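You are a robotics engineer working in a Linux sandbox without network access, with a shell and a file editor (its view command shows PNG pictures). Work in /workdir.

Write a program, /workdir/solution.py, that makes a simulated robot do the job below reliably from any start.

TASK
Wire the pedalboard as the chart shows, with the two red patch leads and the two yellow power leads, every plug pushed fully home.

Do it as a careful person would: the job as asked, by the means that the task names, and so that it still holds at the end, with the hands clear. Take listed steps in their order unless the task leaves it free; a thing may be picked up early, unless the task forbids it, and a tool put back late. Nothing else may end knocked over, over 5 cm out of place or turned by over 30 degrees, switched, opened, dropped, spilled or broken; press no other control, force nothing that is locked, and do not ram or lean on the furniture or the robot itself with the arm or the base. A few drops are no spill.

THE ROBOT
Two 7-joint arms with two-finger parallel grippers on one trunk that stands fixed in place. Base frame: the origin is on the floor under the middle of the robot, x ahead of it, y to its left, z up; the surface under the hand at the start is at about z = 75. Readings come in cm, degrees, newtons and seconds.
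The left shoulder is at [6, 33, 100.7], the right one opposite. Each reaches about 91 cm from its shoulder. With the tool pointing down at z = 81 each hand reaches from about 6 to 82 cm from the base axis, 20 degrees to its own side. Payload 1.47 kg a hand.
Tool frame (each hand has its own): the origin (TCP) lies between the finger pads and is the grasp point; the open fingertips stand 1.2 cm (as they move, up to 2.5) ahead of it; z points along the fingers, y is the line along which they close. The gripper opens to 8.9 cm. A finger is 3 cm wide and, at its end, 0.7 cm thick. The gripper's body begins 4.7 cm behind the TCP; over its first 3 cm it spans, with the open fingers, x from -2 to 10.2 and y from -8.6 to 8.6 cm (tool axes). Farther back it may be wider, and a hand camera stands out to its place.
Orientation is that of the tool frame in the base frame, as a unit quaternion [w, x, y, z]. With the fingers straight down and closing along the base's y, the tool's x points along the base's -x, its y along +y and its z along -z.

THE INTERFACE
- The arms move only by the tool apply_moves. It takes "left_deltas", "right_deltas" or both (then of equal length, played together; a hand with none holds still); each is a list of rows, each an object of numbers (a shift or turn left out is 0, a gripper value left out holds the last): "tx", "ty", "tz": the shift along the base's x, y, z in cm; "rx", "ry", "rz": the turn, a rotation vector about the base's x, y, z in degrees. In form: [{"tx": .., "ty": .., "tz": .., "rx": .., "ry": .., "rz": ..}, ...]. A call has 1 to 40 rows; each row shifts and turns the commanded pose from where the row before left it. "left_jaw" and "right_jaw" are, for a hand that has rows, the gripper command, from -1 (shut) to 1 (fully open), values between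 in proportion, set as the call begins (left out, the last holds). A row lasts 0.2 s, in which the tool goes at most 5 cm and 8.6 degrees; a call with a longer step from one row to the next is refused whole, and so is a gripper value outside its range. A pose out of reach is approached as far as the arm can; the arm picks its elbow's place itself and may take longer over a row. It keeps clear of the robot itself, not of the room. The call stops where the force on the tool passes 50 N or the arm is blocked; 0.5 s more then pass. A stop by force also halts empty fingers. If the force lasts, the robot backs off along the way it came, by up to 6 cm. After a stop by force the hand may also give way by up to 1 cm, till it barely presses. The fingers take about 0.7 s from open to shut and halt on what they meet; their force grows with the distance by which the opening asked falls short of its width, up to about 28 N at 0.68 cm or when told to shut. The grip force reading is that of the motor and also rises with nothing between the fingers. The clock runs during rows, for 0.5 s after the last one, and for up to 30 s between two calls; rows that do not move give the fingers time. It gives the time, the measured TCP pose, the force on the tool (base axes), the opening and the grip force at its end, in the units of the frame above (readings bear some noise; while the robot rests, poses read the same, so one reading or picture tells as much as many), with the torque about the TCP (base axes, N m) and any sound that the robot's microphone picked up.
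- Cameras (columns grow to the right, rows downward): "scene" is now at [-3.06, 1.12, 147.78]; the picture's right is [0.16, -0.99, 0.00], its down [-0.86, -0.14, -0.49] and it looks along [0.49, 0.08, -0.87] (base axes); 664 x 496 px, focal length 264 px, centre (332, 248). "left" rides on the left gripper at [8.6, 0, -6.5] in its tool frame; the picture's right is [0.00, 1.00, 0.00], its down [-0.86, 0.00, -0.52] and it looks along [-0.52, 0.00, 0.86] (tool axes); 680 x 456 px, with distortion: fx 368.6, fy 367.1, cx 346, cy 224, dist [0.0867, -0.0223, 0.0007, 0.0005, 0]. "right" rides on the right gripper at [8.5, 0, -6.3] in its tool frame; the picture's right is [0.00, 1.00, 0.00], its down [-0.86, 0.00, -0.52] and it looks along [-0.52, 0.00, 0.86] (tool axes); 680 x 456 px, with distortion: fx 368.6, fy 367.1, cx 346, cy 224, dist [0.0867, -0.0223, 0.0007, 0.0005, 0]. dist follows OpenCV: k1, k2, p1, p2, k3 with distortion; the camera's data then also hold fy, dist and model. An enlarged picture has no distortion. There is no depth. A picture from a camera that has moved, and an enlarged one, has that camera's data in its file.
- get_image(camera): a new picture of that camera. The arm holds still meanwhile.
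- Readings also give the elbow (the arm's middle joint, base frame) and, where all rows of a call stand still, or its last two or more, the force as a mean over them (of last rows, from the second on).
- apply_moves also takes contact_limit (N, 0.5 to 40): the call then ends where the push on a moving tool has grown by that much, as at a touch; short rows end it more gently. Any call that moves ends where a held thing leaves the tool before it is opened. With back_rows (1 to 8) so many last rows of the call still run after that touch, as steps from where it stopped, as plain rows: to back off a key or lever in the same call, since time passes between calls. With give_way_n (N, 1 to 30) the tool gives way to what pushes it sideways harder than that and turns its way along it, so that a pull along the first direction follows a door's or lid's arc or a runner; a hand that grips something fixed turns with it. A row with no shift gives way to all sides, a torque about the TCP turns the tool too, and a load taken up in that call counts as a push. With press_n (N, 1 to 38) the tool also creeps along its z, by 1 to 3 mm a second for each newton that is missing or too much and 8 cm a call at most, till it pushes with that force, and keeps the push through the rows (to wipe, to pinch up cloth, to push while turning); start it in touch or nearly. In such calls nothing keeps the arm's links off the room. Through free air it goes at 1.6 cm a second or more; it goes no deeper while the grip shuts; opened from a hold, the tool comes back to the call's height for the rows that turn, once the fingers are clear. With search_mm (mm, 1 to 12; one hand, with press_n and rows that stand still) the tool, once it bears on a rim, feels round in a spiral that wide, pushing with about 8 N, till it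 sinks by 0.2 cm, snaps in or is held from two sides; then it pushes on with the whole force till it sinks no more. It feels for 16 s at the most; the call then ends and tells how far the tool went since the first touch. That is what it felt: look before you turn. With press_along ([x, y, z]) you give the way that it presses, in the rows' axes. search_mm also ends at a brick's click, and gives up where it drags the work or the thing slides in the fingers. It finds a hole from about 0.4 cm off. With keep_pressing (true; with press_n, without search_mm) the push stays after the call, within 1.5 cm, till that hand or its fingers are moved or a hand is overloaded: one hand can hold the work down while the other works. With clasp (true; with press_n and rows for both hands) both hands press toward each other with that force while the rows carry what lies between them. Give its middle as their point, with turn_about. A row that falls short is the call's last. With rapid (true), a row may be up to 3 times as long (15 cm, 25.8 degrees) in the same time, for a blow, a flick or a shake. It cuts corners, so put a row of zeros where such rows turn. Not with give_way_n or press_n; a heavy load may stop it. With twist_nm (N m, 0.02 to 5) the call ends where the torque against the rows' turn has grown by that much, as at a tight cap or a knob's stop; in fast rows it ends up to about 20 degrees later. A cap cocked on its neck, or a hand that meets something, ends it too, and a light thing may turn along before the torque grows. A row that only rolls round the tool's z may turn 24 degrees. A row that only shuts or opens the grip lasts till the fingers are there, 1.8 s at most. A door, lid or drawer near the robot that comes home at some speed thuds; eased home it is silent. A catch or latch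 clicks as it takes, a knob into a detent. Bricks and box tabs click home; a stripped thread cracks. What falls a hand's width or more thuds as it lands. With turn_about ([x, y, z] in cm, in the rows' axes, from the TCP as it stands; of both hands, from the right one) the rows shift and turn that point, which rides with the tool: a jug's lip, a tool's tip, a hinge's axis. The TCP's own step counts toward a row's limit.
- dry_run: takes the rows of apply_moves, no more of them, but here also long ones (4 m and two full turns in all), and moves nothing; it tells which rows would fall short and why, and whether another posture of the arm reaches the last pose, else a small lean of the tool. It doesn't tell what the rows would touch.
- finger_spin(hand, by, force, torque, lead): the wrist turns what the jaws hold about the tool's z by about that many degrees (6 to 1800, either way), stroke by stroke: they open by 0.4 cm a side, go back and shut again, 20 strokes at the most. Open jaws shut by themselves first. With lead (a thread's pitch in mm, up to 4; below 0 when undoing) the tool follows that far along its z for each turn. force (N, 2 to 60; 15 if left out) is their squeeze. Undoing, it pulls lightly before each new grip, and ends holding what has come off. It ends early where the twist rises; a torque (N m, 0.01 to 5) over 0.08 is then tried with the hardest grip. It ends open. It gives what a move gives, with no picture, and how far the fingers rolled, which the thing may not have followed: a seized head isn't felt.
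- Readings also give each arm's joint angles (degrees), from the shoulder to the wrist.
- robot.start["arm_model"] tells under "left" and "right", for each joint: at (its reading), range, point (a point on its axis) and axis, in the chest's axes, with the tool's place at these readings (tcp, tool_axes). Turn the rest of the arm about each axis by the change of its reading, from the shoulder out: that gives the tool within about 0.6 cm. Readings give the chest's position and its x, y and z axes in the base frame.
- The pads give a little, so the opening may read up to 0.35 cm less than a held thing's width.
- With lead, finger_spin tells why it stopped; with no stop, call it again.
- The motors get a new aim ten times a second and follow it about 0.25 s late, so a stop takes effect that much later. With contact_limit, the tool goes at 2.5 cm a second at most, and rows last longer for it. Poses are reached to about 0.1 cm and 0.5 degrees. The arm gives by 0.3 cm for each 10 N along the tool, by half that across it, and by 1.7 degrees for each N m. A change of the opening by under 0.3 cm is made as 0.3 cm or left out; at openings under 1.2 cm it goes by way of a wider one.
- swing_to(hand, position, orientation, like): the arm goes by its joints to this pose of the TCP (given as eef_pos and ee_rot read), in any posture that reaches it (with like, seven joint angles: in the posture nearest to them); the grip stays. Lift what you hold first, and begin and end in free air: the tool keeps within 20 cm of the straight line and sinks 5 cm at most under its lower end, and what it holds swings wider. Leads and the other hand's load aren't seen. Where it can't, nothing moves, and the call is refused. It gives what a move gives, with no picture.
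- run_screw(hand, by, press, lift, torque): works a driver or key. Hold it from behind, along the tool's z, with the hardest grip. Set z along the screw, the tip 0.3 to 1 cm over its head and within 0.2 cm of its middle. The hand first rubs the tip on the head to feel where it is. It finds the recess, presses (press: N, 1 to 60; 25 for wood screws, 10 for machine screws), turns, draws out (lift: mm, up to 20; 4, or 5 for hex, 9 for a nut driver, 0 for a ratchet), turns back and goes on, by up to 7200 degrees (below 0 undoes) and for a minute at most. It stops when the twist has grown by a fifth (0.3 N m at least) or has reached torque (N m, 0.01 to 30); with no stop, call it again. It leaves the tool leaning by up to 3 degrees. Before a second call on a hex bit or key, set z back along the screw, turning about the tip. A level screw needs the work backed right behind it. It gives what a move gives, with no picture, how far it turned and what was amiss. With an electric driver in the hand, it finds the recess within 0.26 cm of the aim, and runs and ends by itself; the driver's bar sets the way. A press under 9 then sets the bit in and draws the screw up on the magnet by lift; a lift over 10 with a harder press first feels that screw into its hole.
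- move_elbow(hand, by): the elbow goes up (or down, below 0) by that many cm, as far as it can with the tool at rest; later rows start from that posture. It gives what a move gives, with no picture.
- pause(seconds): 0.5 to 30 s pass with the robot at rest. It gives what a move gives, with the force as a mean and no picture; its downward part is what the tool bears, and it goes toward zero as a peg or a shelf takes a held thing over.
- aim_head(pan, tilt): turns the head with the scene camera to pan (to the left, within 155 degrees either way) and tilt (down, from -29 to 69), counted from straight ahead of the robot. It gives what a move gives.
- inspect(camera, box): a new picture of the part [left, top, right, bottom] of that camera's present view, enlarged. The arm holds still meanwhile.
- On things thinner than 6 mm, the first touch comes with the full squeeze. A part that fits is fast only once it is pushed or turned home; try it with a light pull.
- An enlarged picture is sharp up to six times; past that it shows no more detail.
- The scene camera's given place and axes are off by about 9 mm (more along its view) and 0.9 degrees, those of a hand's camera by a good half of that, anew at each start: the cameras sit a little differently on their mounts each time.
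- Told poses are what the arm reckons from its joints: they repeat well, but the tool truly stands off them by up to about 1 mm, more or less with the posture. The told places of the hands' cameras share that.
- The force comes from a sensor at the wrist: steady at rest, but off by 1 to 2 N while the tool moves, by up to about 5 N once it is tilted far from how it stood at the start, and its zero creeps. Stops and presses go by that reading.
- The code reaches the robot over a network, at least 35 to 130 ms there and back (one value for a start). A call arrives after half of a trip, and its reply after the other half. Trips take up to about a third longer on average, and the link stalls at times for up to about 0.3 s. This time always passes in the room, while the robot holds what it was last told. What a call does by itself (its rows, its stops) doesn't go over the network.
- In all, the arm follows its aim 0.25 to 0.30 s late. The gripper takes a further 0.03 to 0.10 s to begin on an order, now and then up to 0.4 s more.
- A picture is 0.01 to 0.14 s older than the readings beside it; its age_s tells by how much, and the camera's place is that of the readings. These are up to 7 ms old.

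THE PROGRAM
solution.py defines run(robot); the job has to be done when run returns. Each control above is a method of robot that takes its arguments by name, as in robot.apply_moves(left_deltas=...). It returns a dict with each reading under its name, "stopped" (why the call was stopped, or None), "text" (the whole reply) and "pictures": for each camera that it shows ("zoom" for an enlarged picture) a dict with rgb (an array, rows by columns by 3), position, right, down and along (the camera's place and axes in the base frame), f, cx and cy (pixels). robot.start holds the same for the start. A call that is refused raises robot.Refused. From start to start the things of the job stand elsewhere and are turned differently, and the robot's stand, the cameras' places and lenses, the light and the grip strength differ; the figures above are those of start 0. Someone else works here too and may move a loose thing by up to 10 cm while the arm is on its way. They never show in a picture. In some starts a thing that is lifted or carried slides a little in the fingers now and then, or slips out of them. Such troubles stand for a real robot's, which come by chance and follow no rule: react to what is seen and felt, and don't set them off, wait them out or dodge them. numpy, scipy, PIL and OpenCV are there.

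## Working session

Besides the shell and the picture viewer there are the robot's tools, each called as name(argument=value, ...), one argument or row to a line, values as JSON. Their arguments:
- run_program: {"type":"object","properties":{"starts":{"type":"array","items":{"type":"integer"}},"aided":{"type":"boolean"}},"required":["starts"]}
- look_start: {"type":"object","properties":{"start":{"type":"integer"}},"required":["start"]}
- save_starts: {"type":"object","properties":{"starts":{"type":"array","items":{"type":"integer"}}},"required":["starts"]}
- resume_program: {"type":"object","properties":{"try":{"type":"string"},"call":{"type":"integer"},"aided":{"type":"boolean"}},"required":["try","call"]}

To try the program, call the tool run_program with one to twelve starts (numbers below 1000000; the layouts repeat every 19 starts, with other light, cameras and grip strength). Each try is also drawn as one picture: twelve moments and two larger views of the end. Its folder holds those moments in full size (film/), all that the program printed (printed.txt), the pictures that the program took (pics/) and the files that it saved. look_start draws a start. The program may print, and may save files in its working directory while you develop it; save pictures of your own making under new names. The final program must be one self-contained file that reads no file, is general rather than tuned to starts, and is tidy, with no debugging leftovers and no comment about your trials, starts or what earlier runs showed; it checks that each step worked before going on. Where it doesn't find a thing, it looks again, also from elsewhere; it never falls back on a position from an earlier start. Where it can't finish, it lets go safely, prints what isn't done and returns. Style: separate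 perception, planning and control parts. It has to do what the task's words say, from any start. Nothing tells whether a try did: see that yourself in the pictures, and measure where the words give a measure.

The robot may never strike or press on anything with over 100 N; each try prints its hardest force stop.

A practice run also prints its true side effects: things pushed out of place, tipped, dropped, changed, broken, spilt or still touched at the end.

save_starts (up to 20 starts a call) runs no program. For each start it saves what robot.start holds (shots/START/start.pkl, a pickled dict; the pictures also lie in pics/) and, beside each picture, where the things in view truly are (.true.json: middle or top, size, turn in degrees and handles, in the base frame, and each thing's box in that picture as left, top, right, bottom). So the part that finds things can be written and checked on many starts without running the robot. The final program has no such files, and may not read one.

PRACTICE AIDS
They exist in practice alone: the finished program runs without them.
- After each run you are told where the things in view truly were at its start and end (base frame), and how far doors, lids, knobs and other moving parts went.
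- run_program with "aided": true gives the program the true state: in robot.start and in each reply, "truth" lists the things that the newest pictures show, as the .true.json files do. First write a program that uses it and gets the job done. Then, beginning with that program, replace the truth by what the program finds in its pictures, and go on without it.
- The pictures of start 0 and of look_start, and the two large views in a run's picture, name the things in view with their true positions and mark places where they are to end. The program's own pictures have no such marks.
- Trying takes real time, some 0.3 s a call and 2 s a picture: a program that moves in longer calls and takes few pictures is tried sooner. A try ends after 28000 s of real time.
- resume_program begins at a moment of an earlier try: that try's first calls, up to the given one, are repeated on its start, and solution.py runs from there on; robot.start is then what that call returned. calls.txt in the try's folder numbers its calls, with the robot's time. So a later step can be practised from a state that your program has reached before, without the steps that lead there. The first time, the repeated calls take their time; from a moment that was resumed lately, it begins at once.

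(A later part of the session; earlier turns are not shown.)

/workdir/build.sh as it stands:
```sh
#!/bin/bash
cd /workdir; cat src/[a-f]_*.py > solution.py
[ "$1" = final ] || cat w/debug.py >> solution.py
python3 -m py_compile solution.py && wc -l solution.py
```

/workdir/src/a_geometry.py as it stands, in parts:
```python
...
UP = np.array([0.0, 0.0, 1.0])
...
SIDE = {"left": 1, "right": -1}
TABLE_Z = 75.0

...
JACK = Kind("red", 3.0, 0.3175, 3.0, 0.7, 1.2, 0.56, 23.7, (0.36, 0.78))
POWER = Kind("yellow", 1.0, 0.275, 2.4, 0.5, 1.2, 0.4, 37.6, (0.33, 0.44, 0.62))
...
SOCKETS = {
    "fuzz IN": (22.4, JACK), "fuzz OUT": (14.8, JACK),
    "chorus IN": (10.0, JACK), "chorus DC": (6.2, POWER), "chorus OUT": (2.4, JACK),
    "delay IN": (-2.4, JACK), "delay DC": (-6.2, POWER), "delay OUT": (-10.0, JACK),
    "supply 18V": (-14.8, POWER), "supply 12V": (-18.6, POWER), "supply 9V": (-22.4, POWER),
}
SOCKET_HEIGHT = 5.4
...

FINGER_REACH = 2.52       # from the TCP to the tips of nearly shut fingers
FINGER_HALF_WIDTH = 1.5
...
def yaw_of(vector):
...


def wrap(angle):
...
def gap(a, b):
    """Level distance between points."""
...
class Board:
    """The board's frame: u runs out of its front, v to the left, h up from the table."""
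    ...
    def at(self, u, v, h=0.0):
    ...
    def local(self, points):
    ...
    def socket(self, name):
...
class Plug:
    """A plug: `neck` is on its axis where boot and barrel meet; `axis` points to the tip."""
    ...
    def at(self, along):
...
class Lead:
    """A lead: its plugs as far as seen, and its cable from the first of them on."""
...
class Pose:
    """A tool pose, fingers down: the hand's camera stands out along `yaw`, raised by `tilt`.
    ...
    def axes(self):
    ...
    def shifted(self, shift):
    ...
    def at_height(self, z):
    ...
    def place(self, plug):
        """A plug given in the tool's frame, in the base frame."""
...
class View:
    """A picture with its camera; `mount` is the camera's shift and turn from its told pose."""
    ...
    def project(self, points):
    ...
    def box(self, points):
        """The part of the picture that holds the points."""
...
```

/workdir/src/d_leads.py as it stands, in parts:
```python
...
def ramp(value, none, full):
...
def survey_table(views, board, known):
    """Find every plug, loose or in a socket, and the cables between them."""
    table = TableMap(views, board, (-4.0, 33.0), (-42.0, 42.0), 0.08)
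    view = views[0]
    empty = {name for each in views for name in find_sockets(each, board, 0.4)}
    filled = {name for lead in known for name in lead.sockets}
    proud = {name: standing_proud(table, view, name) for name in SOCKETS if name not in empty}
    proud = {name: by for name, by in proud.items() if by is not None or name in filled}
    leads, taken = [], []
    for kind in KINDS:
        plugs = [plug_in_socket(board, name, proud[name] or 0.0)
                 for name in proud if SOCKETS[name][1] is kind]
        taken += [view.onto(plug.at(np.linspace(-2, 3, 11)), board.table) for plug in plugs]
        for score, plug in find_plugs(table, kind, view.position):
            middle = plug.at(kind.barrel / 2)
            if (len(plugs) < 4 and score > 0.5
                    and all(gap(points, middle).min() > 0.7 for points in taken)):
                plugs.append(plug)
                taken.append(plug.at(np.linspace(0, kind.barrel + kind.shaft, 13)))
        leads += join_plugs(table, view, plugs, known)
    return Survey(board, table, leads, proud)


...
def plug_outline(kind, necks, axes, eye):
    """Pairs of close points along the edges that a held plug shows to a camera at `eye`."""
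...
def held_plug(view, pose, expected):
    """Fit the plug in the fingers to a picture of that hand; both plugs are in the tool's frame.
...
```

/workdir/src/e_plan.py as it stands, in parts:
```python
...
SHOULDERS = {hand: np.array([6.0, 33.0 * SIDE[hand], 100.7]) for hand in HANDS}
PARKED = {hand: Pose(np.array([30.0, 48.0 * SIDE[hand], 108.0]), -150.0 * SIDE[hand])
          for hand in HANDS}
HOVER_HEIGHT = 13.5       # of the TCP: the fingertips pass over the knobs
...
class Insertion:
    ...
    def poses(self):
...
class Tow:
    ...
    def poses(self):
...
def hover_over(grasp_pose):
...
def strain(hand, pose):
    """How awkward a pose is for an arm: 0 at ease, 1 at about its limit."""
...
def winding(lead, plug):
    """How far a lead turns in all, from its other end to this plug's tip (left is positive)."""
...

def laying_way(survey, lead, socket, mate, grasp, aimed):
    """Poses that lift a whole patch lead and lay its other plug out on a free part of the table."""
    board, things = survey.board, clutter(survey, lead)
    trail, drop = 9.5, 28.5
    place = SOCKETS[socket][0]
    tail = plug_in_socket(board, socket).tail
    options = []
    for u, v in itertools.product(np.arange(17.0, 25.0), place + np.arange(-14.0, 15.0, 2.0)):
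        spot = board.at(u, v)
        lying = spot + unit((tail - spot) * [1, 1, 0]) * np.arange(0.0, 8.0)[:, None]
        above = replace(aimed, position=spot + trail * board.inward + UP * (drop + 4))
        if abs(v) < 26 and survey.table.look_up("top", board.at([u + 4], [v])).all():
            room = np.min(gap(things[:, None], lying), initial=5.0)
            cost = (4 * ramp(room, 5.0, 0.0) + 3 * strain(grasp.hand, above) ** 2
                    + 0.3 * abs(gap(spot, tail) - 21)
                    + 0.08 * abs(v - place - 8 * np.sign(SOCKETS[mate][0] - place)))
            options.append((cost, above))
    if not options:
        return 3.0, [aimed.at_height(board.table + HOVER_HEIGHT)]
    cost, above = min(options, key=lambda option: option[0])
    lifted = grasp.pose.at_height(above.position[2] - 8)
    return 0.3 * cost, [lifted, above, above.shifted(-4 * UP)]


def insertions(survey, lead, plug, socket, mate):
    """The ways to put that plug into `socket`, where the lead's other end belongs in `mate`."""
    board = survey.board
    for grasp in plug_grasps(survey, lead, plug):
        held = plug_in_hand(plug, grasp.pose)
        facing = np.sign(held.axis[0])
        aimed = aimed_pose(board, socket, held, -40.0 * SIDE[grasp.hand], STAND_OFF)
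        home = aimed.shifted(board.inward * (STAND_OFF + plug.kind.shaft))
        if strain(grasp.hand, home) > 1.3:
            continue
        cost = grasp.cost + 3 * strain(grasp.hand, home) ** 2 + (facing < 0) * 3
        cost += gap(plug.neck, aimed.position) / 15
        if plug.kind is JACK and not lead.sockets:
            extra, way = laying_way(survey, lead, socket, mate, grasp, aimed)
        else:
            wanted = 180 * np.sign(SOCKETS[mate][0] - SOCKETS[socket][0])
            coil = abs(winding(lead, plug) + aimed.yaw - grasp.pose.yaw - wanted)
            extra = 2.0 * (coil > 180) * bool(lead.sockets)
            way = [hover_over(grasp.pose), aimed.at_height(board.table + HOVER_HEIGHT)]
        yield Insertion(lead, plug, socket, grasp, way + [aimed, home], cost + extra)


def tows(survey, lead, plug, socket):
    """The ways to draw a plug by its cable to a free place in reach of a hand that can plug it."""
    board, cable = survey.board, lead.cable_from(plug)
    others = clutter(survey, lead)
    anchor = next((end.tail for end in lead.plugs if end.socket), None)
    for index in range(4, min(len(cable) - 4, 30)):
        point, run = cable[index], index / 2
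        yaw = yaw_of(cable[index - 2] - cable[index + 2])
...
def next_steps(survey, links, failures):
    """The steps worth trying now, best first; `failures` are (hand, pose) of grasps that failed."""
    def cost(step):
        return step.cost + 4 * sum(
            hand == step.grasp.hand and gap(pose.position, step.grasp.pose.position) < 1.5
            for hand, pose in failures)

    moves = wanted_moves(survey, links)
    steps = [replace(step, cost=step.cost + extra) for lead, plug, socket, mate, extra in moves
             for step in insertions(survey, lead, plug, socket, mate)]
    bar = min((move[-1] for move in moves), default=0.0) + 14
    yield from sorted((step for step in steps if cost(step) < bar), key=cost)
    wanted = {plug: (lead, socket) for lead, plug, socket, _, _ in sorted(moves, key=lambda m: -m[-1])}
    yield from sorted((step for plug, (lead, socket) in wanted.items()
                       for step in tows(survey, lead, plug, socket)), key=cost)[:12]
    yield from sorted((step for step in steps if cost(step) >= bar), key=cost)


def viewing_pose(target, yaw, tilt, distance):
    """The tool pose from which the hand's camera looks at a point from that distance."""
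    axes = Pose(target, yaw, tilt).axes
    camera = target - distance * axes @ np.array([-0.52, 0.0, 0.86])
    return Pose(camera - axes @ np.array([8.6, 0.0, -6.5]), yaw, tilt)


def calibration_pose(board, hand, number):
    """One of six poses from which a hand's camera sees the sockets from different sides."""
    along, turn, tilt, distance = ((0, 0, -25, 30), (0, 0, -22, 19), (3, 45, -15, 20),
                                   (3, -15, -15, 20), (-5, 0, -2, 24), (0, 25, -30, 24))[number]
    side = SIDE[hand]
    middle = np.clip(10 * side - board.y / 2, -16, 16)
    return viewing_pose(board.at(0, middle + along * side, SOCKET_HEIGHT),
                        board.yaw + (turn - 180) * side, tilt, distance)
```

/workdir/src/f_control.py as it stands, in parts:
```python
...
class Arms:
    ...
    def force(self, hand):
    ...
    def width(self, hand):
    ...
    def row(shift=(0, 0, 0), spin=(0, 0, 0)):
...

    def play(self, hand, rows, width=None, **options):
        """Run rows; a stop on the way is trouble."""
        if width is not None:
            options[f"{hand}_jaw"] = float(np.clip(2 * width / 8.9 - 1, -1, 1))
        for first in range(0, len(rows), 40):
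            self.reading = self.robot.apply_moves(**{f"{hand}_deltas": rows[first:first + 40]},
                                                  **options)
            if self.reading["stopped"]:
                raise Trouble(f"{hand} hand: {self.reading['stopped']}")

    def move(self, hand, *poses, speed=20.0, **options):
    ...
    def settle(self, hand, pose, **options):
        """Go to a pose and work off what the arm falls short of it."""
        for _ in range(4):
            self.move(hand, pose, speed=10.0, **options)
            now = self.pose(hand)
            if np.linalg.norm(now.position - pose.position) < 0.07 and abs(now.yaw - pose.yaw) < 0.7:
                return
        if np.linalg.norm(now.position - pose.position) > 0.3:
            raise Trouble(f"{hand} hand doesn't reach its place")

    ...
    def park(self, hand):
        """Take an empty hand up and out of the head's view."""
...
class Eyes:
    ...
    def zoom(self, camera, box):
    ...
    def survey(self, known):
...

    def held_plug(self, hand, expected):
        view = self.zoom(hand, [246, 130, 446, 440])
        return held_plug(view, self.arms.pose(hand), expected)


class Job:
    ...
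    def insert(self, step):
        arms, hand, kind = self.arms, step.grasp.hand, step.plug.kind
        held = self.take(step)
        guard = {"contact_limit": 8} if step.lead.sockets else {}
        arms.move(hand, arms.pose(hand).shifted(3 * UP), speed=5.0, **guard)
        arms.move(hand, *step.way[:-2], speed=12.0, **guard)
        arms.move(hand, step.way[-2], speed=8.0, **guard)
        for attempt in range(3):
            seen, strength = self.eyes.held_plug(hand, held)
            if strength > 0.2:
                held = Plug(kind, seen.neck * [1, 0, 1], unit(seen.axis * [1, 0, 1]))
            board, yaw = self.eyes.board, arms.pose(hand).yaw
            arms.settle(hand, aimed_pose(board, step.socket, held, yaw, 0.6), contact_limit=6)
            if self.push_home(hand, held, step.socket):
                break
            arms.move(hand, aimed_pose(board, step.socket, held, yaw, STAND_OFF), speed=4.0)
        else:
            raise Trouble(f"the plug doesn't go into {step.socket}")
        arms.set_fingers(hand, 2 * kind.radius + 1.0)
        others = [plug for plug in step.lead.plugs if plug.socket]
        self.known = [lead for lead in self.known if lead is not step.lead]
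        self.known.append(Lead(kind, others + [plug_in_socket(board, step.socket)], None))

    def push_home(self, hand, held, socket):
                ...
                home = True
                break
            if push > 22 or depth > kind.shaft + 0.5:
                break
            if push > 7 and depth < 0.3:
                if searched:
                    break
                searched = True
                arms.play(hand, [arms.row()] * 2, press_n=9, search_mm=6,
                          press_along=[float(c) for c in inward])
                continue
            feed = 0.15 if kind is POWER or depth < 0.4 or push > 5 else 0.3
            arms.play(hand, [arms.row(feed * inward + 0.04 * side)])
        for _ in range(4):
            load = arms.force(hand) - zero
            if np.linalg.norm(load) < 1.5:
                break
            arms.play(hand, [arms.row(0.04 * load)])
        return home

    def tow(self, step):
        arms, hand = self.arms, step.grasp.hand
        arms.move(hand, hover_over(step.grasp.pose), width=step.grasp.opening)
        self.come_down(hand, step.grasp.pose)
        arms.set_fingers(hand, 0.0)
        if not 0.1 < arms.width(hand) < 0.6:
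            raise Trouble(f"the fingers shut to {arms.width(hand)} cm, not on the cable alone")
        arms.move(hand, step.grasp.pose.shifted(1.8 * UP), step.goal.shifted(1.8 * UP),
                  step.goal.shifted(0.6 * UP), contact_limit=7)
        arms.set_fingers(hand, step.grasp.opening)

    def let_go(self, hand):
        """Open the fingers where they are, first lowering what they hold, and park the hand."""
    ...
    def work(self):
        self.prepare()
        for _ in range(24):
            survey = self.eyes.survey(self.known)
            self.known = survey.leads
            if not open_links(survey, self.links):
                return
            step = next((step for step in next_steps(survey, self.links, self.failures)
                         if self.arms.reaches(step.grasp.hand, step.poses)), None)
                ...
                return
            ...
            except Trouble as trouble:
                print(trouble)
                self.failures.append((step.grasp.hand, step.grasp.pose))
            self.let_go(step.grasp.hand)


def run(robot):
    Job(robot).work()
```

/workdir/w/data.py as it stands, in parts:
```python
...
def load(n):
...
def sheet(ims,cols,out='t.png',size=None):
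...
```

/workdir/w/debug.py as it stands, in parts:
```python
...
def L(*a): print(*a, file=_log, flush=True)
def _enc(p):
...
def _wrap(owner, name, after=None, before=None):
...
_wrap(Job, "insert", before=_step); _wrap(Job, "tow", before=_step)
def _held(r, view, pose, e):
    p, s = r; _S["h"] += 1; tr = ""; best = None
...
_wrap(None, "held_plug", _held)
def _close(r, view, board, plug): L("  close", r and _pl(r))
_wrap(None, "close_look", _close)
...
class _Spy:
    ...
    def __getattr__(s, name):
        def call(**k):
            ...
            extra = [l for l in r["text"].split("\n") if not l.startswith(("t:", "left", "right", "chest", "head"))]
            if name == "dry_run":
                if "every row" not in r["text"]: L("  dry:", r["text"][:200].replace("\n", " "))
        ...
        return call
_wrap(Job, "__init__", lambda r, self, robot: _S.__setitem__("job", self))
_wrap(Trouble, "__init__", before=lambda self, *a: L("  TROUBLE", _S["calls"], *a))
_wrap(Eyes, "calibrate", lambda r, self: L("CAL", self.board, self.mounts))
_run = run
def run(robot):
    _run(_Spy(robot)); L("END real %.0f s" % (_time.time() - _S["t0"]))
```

View /workdir/w/t.png

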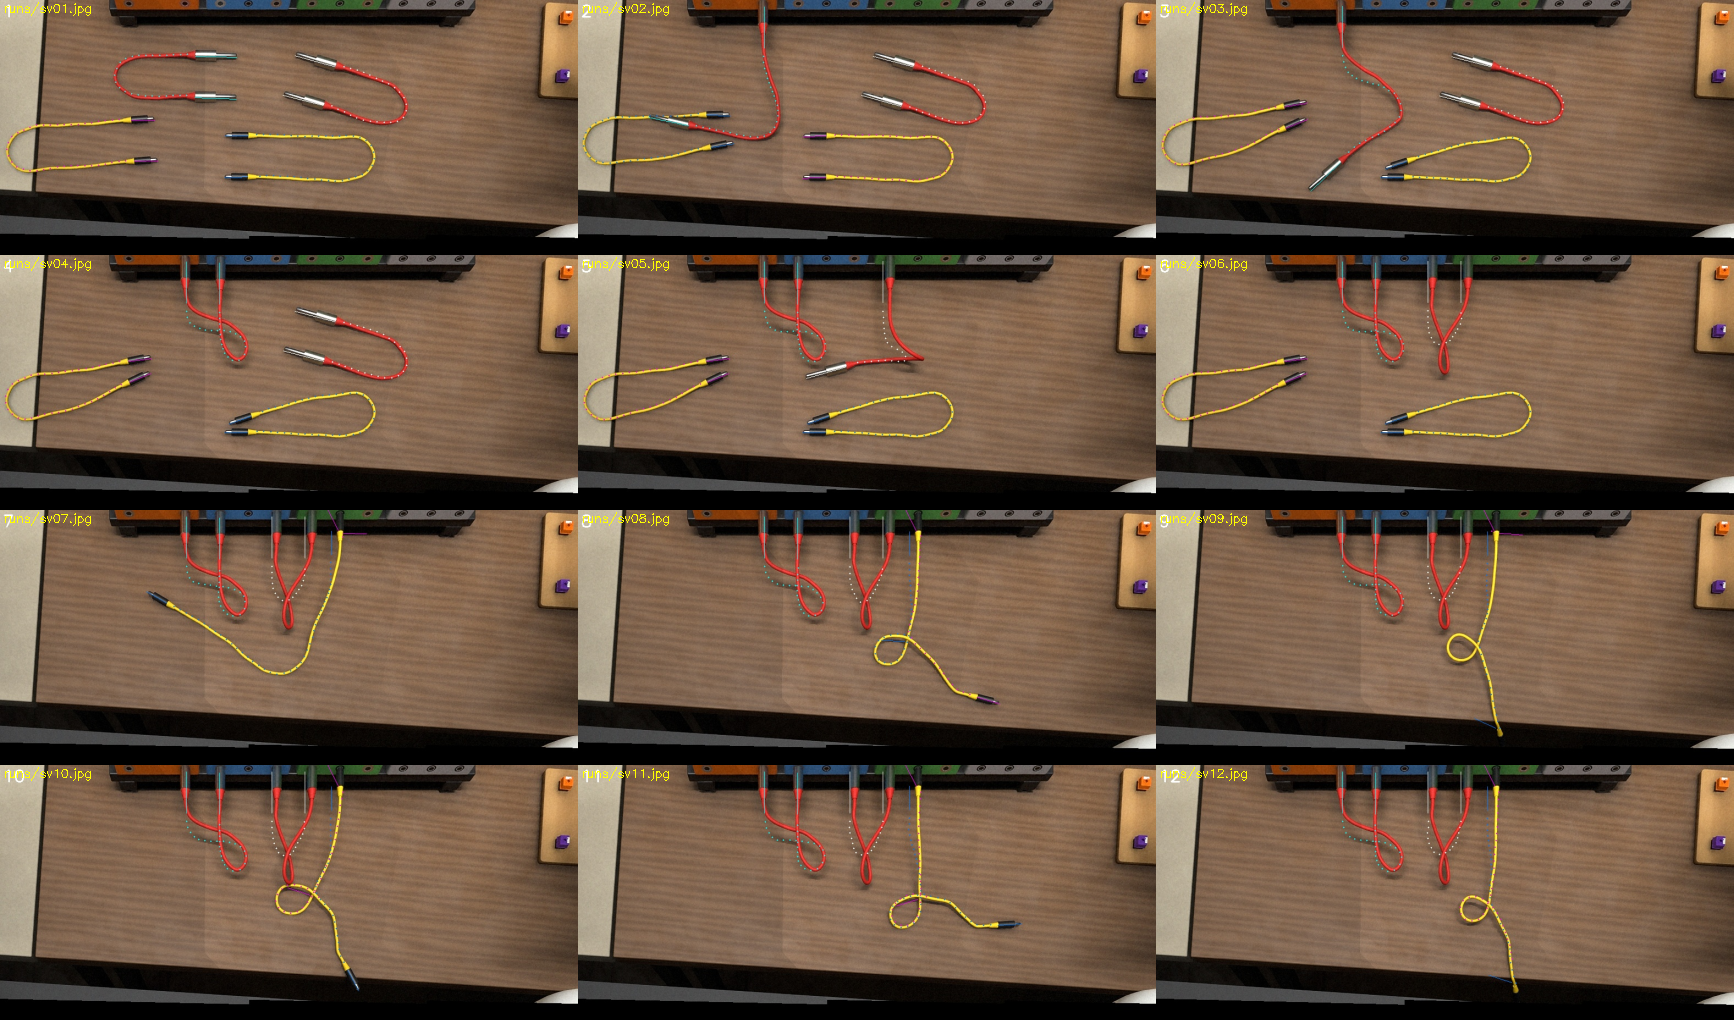

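View /workdir/w/t2.png

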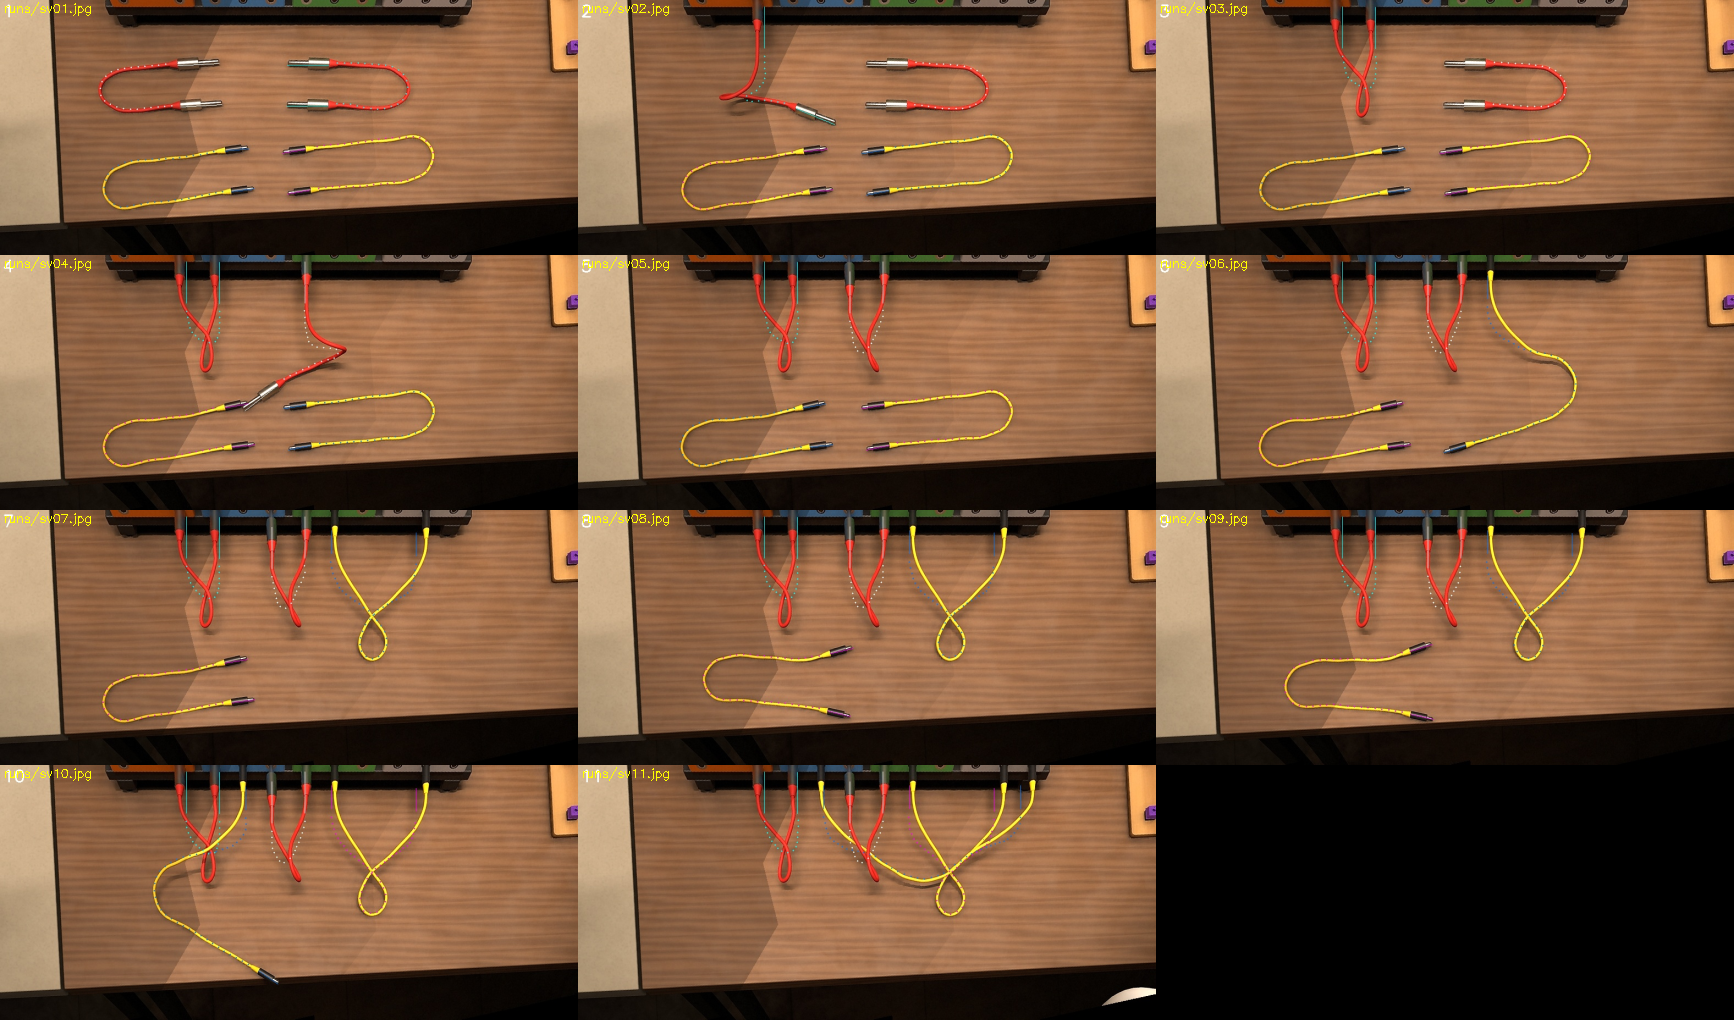

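```bash
cd /workdir/w && cat > h1.py <<'E'
import sys,time,glob,pickle; sys.path.insert(0,'/workdir/w')
from data import sheet
for f in ('a_geometry','b_board','c_chart','d_leads'): exec(open(f'/workdir/src/{f}.py').read())
np.set_printoptions(precision=2,suppress=True,linewidth=200)
def loadh(f):
    d=pickle.load(open(f,'rb'));p=d['pic'];p['rgb']=cv2.imdecode(p['rgb'],1)
    pose=Pose(*d['pose']);k=JACK if d['e'][0]=='red' else POWER
    c=(np.array(p['position'])-pose.position)@pose.axes
    hand=d.get('hand') or ('left' if abs(c[2]+6.5)<abs(c[2]+6.3) else 'right')
    return View(p,d['mounts'][hand]),pose,Plug(k,*d['e'][1:3]),d
if __name__=='__main__':
  ims=[]
  for f in sys.argv[1:]:
    v,pose,e,d=loadh(f)
    p,s=held_plug(v,pose,e)
    im=np.clip(255*(v.rgb/255.)**.6,0,255).astype(np.uint8)
    for q,col in ((e,(0,255,0)),(p,(255,0,255))):
        w=pose.place(q);pts=v.project(plug_outline(q.kind,w.neck[None],w.axis[None],v.position)[0])[0]
        for x in pts: cv2.circle(im,tuple(int(round(c)) for c in x),2,col,-1)
    print(f,im.shape,v.focal,p.tip-e.tip,s)
    ims.append(im)
  sheet(ims,4)
E
python3 h1.py ../runs/014_start55/held0{1,5,7}.pkl ../runs/014_start38/held06.pkl
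```

```text
../runs/014_start55/held01.pkl (455, 680, 3) [550.5 550.5] [ 0.24  0.12 -0.24] 0.8081158526714511
../runs/014_start55/held05.pkl (455, 680, 3) [550.5 550.5] [-0.52  0.14 -0.44] 0.37800102105530653
../runs/014_start55/held07.pkl (455, 680, 3) [550.5 550.5] [-0.43  0.1   0.73] 0.5239024884709983
../runs/014_start38/held06.pkl (455, 680, 3) [550.5 550.5] [ 0.34 -0.33 -0.34] 0.4600258917629625
```

View /workdir/w/t.png

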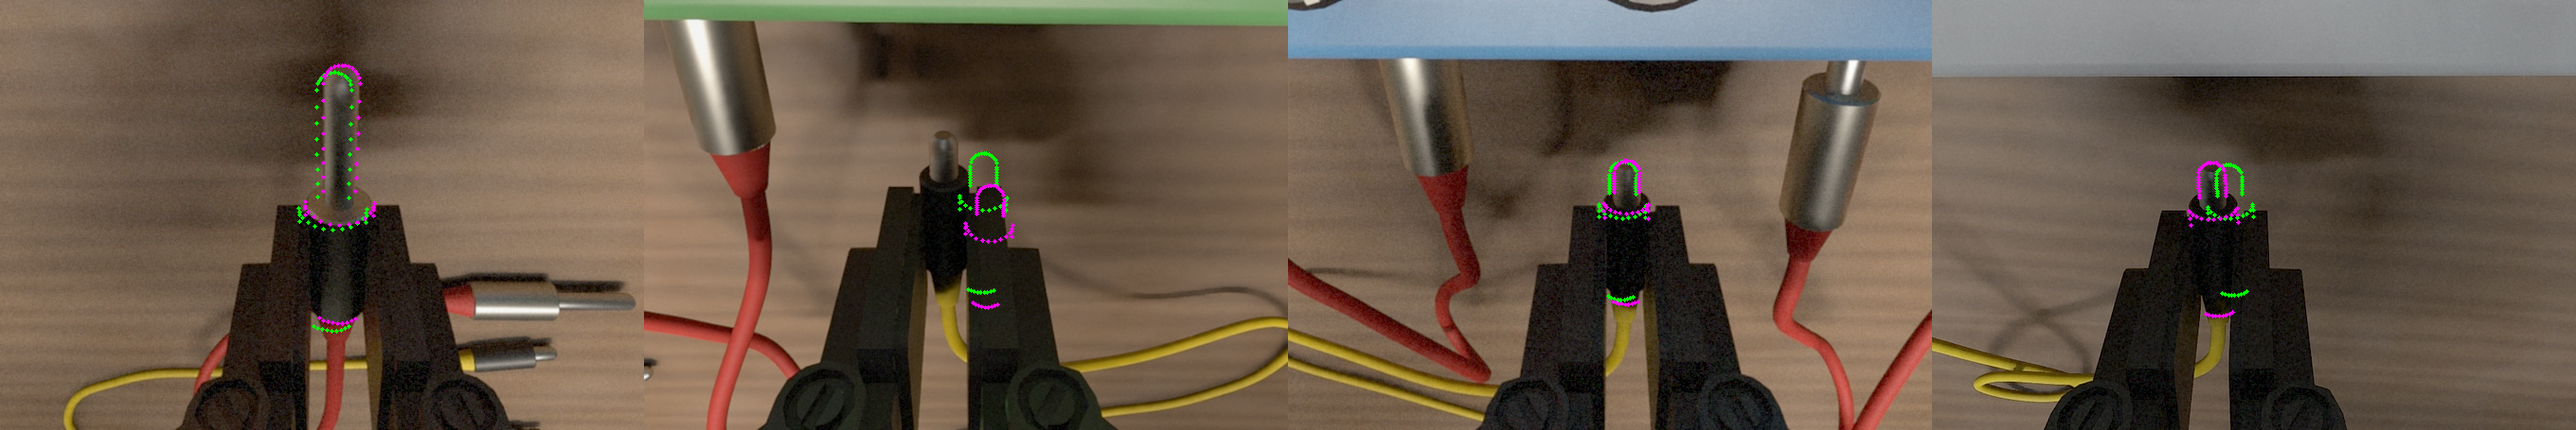

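```bash
cd /workdir/w && python3 - <<'E'
import pickle,re,glob
for d in glob.glob('../runs/014_*'):
    hand=None
    for l in open(d+'/log.txt'):
        if l.startswith('INSERT'): hand='left' if ' left ' in l else 'right'
        m=re.match(r'  held (\d+)',l)
        if m:
            f=d+'/held%02d.pkl'%int(m[1]);x=pickle.load(open(f,'rb'));x['hand']=hand;pickle.dump(x,open(f,'wb'))
E
sed -i 's/    ims.append(im)$/    ims.append(im)/' h1.py
python3 - <<'E'
s=open('/workdir/w/h1.py').read()
s=s.replace("    for q,col in","    K=4;x0,y0=270,130;im=cv2.resize(im[y0:y0+230,x0:x0+120],None,fx=K,fy=K,interpolation=cv2.INTER_CUBIC)\n    for q,col in").replace("for x in pts: cv2.circle(im,tuple(int(round(c)) for c in x),2,col,-1)","for x in pts: cv2.circle(im,tuple(int(round(c)) for c in (x-[x0,y0]+.5)*K-.5),2,col,-1)").replace("x0,y0=270,130","x0,y0=290,130")
open('/workdir/w/h1.py','w').write(s)
E
python3 h1.py ../runs/014_start55/held0{5,6,7}.pkl ../runs/014_start38/held06.pkl
```

```text
../runs/014_start55/held05.pkl (920, 480, 3) [550.5 550.5] [ 0.02 -0.05 -0.11] 0.523770594070838
../runs/014_start55/held06.pkl (920, 480, 3) [550.5 550.5] [-0.29 -0.06  0.43] 0.519708450436741
../runs/014_start55/held07.pkl (920, 480, 3) [550.5 550.5] [-0.43  0.1   0.73] 0.5239024884709983
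../runs/014_start38/held06.pkl (920, 480, 3) [550.5 550.5] [-0.23  0.05  0.38] 0.4499562033341489
```

View /workdir/w/t.png

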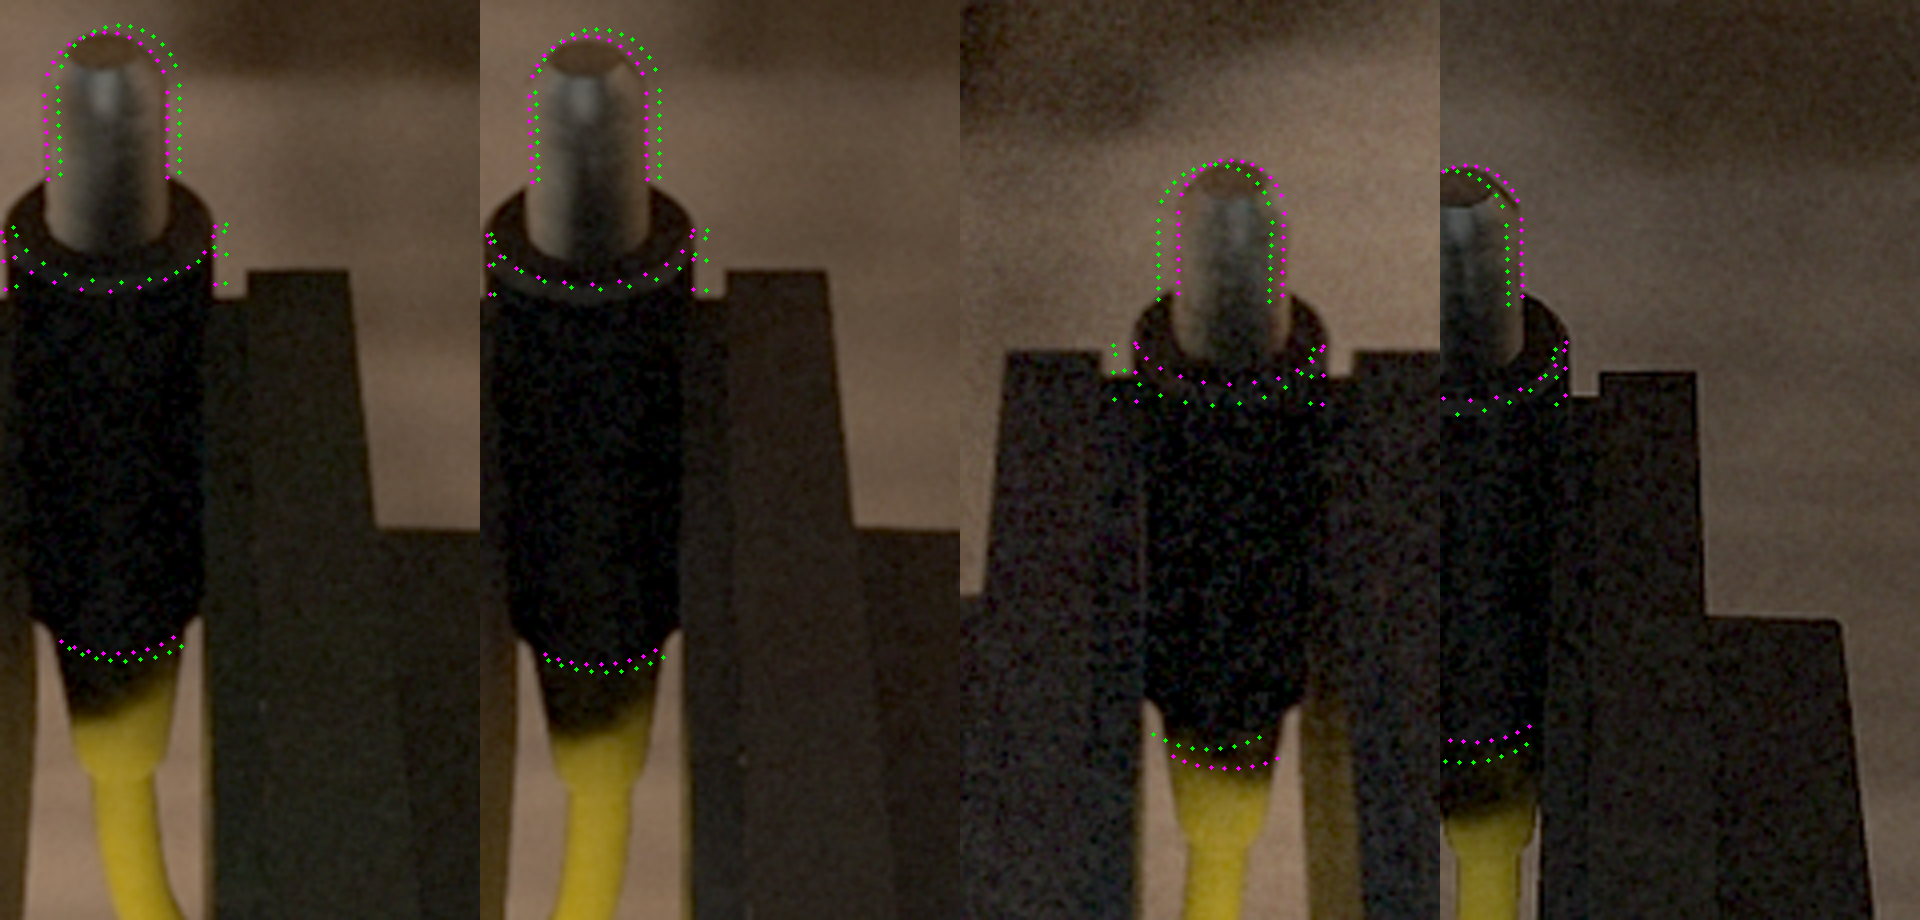

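```bash
cd /workdir && python3 -c "import mujoco" 2>&1 | tail -1; python3 - <<'E'
def sub(p,a,b,n=1):
    s=open(p).read(); assert a in s,(p,a); open(p,'w').write(s.replace(a,b) if n==0 else s.replace(a,b,n))
P='src/e_plan.py'; C='src/f_control.py'; D='src/d_leads.py'
sub(P,'-150.0 * SIDE[hand])\n','60.0 * SIDE[hand])\n')
sub(P,'''def calibration_pose(''','''def watching_pose(board, hand, socket):
    """The pose from which the free hand sees a socket and the plug before it from the side."""
    side = SIDE[hand]
    pose = Pose(board.at(18.0, SOCKETS[socket][0] + 28.5 * side, SOCKET_HEIGHT + 19.0),
                board.yaw + 90 * side, -20.0)
    return pose.shifted(-pose.axes @ CAMERA)


def calibration_pose(''')
sub(P,'camera - axes @ np.array([8.6, 0.0, -6.5])','camera - axes @ CAMERA')
sub('src/a_geometry.py','FINGER_REACH = 2.52','CAMERA = np.array([8.6, 0.0, -6.5])     # in the tool\'s frame\nFINGER_REACH = 2.52')
s=open(P).read()
a=s.index('def laying_way'); b=s.index('def insertions')
s=s[:a]+'''VARIANT = [0]
def laying_way(survey, lead, socket, curl, grasp, aimed):
    """Poses that lift a whole patch lead and lay its other plug out on a free part of the table."""
    board = survey.board
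    trail, drop = 9.5, 28.5
    u, dv = [(8, 20), (13, 18), (14, -16)][VARIANT[0]]
    spot = board.at(u, SOCKETS[socket][0] + curl * dv)
    above = replace(aimed, position=spot + (trail * board.inward if u > 10 else 6 * board.inward) + UP * (drop + 4))
    lifted = grasp.pose.at_height(above.position[2] - 8)
    low = aimed.at_height(board.table + HOVER_HEIGHT)
    return 3 * strain(grasp.hand, above) ** 2 + 2 * (curl * dv * (SOCKETS[socket][0] - 6.2) < 0), [lifted, above, above.shifted(-4 * UP)]


def swept_room(survey, lead, points):
    """How far the other loose leads lie outside the patch that holds a lead and some points."""
    hull = cv2.convexHull(np.r_[lead.cable, points][:, :2].astype(np.float32))
    return min((-cv2.pointPolygonTest(hull, (float(x), float(y)), True)
                for other in survey.leads if other is not lead and not other.sockets
                for x, y, _ in np.r_[other.cable[::3], [plug.tip for plug in other.plugs]]), default=9.0)


'''+s[b:]
open(P,'w').write(s)
sub(P,'''        if plug.kind is JACK and not lead.sockets:
            extra, way = laying_way(survey, lead, socket, mate, grasp, aimed)
        else:
            wanted = 180 * np.sign(SOCKETS[mate][0] - SOCKETS[socket][0])
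            coil = abs(winding(lead, plug) + aimed.yaw - grasp.pose.yaw - wanted)
            extra = 2.0 * (coil > 180) * bool(lead.sockets)
            way = [hover_over(grasp.pose), aimed.at_height(board.table + HOVER_HEIGHT)]
''','''        way = [hover_over(grasp.pose), aimed.at_height(board.table + HOVER_HEIGHT)]
        curl = np.sign(winding(lead, plug))
        if lead.sockets:
            extra = 3.0 * (abs(winding(lead, plug) + aimed.yaw - grasp.pose.yaw) > 360)
        elif plug.kind is JACK:
            extra, way = laying_way(survey, lead, socket, curl, grasp, aimed)
        else:
            extra = 2.0 * (curl * (SOCKETS[mate][0] - SOCKETS[socket][0]) < 0)
            extra += 16 * ramp(swept_room(survey, lead, [board.at(14, SOCKETS[socket][0])]), 0, -8)
            extra += 0.3 * max(board.local(end.neck)[0] - board.local(plug.neck)[0] for end in lead.plugs)
''')
sub(P,'''    bar = min((move[-1] for move in moves), default=0.0) + 14
''','''    bar = min((move[-1] for move in moves), default=0.0) + 12
''')
sub(D,'''            if (len(plugs) < 4 and score > 0.5
                    and all(gap(points, middle).min() > 0.7 for points in taken)):''','''            if (len(plugs) < 4 and score > 0.5 and board.local(plug.neck)[0] > 1.0
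                    and all(gap(points, middle).min() > 0.7 for points in taken)):''')
sub(C,'''    def play(self, hand, rows, width=None, **options):''','''    def search(self, hand, direction):
        """Feel round for a hole with the tip of what the hand holds."""
        self.reading = self.robot.apply_moves(**{f"{hand}_deltas": [self.row()] * 2}, press_n=9,
                                              search_mm=8, press_along=[float(c) for c in direction])

    def play(self, hand, rows, width=None, **options):''')
sub(C,'''                arms.play(hand, [arms.row()] * 2, press_n=9, search_mm=6,
                          press_along=[float(c) for c in inward])
''','''                arms.search(hand, inward)
''')
sub(C,'''            feed = 0.15 if kind is POWER or depth < 0.4 or push > 5 else 0.3
''','''            feed = 0.15 if push > 12 or (push > 3 and depth < 0.4) else 0.3
''')
sub(C,'''        for _ in range(4):
            load = arms.force(hand) - zero
            if np.linalg.norm(load) < 1.5:
                break
            arms.play(hand, [arms.row(0.04 * load)])
''','''        arms.play(hand, [arms.row(0.04 * (arms.force(hand) - zero))])
''')
sub(C,'''    def held_plug(self, hand, expected):
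        view = self.zoom(hand, [246, 130, 446, 440])
        return held_plug(view, self.arms.pose(hand), expected)
''','''    def held_plug(self, hand, expected, socket):
        pose, watcher = self.arms.pose(hand), OTHER[hand]
        plug = pose.place(expected)
        around = np.array([plug.at(plug.kind.barrel + plug.kind.shaft + 0.8), plug.at(-2.0)])
        own = self.zoom(hand, self.lens(hand).box(around))
        around = np.r_[around, self.board.socket(socket) + np.array([[1.0], [-1.0]]) * (UP + self.board.inward)]
        side = self.zoom(watcher, self.lens(watcher).box(around))
        _held2(self, hand, own, side, pose, expected, socket)
        return expected, 1.0

    def lens(self, hand):
        """The geometry of a hand's camera where it stands now."""
        pose = self.arms.pose(hand)
        right, down, along = np.array([[0, 1, 0], [-0.855, 0, -0.519], [-0.519, 0, 0.855]]) @ pose.axes.T
        return View(dict(self.arms.robot.start["pictures"][hand], right=right, down=down, along=along,
                         position=pose.position + pose.axes @ CAMERA), self.mounts[hand])
''')
sub('src/a_geometry.py','TABLE_Z = 75.0','OTHER = {"left": "right", "right": "left"}\nTABLE_Z = 75.0')
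sub(C,'''        for attempt in range(3):
            seen, strength = self.eyes.held_plug(hand, held)
''','''        try:
            arms.move(OTHER[hand], watching_pose(self.eyes.board, OTHER[hand], step.socket))
        except Trouble:
            pass
        for attempt in range(3):
            seen, strength = self.eyes.held_plug(hand, held, step.socket)
''')
sub(C,'''            self.let_go(step.grasp.hand)
''','''            self.let_go(step.grasp.hand)
            if isinstance(step, Insertion):
                self.arms.park(OTHER[step.grasp.hand])
''')
sub(C,"                print(trouble)\n","")
sub(C,'''                  step.goal.shifted(0.6 * UP), contact_limit=7)''','''                  step.goal.shifted(0.6 * UP), contact_limit=7)''')
G='w/debug.py'
s=open(G).read()
a=s.index('def _held('); b=s.index('def _close')
s=s[:a]+'''def _inhand(pose, e, T):
    T = [t for t in T or [] if t["name"].endswith("plug")]
    if not T: return None, ""
    w = pose.place(e); c = (w.tip + w.tail) / 2; best = min(T, key=lambda t: np.linalg.norm(c - t["centre"]))
    return best, "truth-prior %s tilt %s yaw %.0f" % ((np.array(best["centre"]) - c) @ pose.axes, best.get("tilt"), wrap(best["yaw"] + 90 - yaw_of(w.axis)))
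def _held2(eyes, hand, own, side, pose, e, socket):
    _S["h"] += 1; best, tr = _inhand(pose, e, _S.get("truth")); b = eyes.board
    L("  held", _S["h"], tr, "w", eyes.arms.width(hand))
    _pk.dump(dict(hand=hand, pic=_enc(own.picture), side=_enc(side.picture), mounts=eyes.mounts, socket=socket, board=(b.x, b.y, b.table, b.yaw),
                  pose=(pose.position, pose.yaw, pose.tilt, pose.lean), e=(e.kind.colour, e.neck, e.axis), truth=best), open("held%02d.pkl" % _S["h"], "wb"))
'''+s[b:]
s=s.replace('''            if name == "dry_run":''','''            if name == "apply_moves" and "held" in _S:
                hand, e = _S["held"]; a = _S["job"].arms; a.reading = r
                if "push" not in _S: L("    carry", _S["calls"], _inhand(a.pose(hand), e, r.get("truth"))[1], a.width(hand))
            if name == "dry_run":''')
s=s.replace('''_wrap(Job, "__init__"''','''_wrap(Job, "take", lambda r, self, st: _S.__setitem__("held", (st.grasp.hand, r)))
_wrap(Job, "let_go", before=lambda *a: _S.pop("held", None))
_wrap(Job, "__init__"''')
s=s.replace('''    _run(_Spy(robot));''','''    VARIANT[0] = int(robot.start["left_eef_pos"][0] * 100 + robot.start["right_eef_pos"][1] * 100) % 3; L("VARIANT", VARIANT)
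    _run(_Spy(robot));''')
s=s.replace('L("CAL", self.board, self.mounts)','L("CAL", *self.mounts.values())')
open(G,'w').write(s)
E
./build.sh; cat > w/p1.py <<'E'
import sys,time; sys.path.insert(0,'/workdir/w')
from data import *
for f in ('a_geometry','b_board','c_chart','d_leads','e_plan'): exec(open(f'/workdir/src/{f}.py').read())
np.set_printoptions(precision=1,suppress=True,linewidth=200)
LINKS=[('fuzz OUT','chorus IN'),('chorus OUT','delay IN'),('chorus DC','supply 9V'),('delay DC','supply 12V')]
def loads(f):
    d=pickle.load(open(f,'rb'))
    for p in d['pics']: p['rgb']=cv2.imdecode(p['rgb'],1)
    b=Board(*d['board']);K={'red':JACK,'yellow':POWER}
    known=[Lead(K[l[0][0]],[Plug(K[c],n,a,s) for c,n,a,s in l],None) for l in d['known']]
    return [View(p,d['mount']) for p in d['pics']],b,known,d
def pl(b,p): return p.socket or "(%.1f,%.1f,%d)" % (*b.local(p.neck)[:2], wrap(yaw_of(p.axis) - b.yaw))
def show(b,st):
    g=st.grasp
    if isinstance(st,Insertion): return f"INS {pl(b,st.plug)}->{st.socket} {g.hand} {g.pose.yaw:.0f} c{st.cost:.1f}"
    return f"{type(st).__name__} {g.hand} {b.local(g.pose.position)[:2]} {g.pose.yaw:.0f}->{b.local(st.poses[-1].position)[:2]} {st.poses[-1].yaw:.0f} c{st.cost:.1f}"
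if __name__=='__main__':
  for f in sys.argv[1:]:
    V,b,known,d=loads(f);t0=time.time();s=survey_table(V,b,known);t1=time.time()
    st=list(itertools.islice(next_steps(s,LINKS,[]),3))
    print(f[-22:],[l.kind.colour[0]+':'+'-'.join(pl(b,p) for p in l.plugs) for l in s.leads],'%.1f %.1f'%(t1-t0,time.time()-t1))
    print('    ',' | '.join(show(b,x) for x in st))
E
python3 w/p1.py runs/014_start38/sv0[12679].pkl runs/014_start55/sv0[157].pkl
```

```text
1528 solution.py
s/014_start38/sv01.pkl ['r:(10.1,13.6,-92)-(4.2,13.5,-91)', 'r:(11.3,-5.1,75)-(5.6,-6.8,75)', 'y:(15.7,5.8,91)-(21.7,5.9,91)', 'y:(19.5,22.4,-87)-(13.5,22.9,-89)'] 1.6 0.0
     INS (10.1,13.6,-92)->fuzz OUT left -88 c4.0 | INS (10.1,13.6,-92)->chorus IN left -88 c4.1 | INS (11.3,-5.1,75)->delay IN right 80 c4.1
s/014_start38/sv02.pkl ['r:fuzz OUT-(14.2,25.8,78)', 'r:(5.7,-6.8,75)-(11.4,-5.1,74)', 'y:(12.7,23.3,-91)-(17.4,22.6,-80)', 'y:(15.8,5.8,91)-(21.8,5.9,92)'] 1.6 0.3
     Tow left [15.8 16.9] -92->[10.8  6.4] -92 c7.6 | Tow right [15.8 16.9] 88->[10.8  6.4] 88 c7.6 | Tow left [15.8 16.9] -92->[10.8  4.9] -92 c7.7
s/014_start38/sv06.pkl ['r:fuzz OUT-chorus IN', 'r:chorus OUT-delay IN', 'y:(21.7,5.9,91)-(19.4,5.4,110)', 'y:(11.5,23.3,-82)-(14.5,23.1,-67)'] 1.5 0.0
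     INS (14.5,23.1,-67)->supply 12V right -64 c31.7 | INS (11.5,23.3,-82)->delay DC right -79 c32.0 | INS (11.5,23.3,-82)->delay DC left -79 c32.2
s/014_start38/sv07.pkl ['r:fuzz OUT-chorus IN', 'r:chorus OUT-delay IN', 'y:delay DC-(9.5,17.7,60)'] 1.1 0.0
     INS (9.5,17.7,60)->supply 12V right 64 c3.0 | INS (9.5,17.7,60)->supply 12V left 64 c6.3 | INS (9.5,17.7,60)->supply 12V right -116 c9.2
s/014_start38/sv09.pkl ['r:fuzz OUT-chorus IN', 'r:chorus OUT-delay IN', 'y:delay DC-(27.7,-7.5,66)'] 1.1 1.1
     Tow left [23.8 -7.1] 17->[14.3 -9.1] 17 c4.5 | Tow left [23.8 -7.1] 17->[ 12.8 -12.1] 17 c4.6 | Tow left [23.8 -7.1] 17->[ 12.8 -10.6] 17 c4.7
s/014_start55/sv01.pkl ['r:(5.4,-5.9,90)-(11.4,-5.7,90)', 'r:(11.5,15.7,-87)-(5.5,16.1,-87)', 'y:(23.8,8.3,-84)-(17.9,9.2,-84)', 'y:(23.6,-3.2,99)-(17.7,-2.5,99)'] 1.4 0.0
     INS (11.5,15.7,-87)->fuzz OUT left -90 c4.4 | INS (11.4,-5.7,90)->delay IN right 88 c4.5 | INS (11.5,15.7,-87)->chorus IN left -90 c4.6
s/014_start55/sv05.pkl ['r:fuzz OUT-chorus IN', 'r:chorus OUT-delay IN', 'y:(23.9,8.3,-84)-(18.2,9.2,-79)', 'y:(23.7,-3.4,100)-(17.8,-2.6,99)'] 1.4 0.0
     INS (23.7,-3.4,100)->delay DC right 98 c17.5 | INS (23.7,-3.4,100)->delay DC left 98 c18.4 | INS (17.8,-2.6,99)->supply 12V right 97 c19.4
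s/014_start55/sv07.pkl ['r:fuzz OUT-chorus IN', 'r:chorus OUT-delay IN', 'y:delay DC-supply 12V', 'y:(24.0,8.3,-83)-(18.2,9.3,-80)'] 1.5 0.0
     INS (18.2,9.3,-80)->chorus DC left -83 c15.1 | INS (24.0,8.3,-83)->supply 9V right -86 c15.2 | INS (18.2,9.3,-80)->chorus DC right -83 c15.3
```

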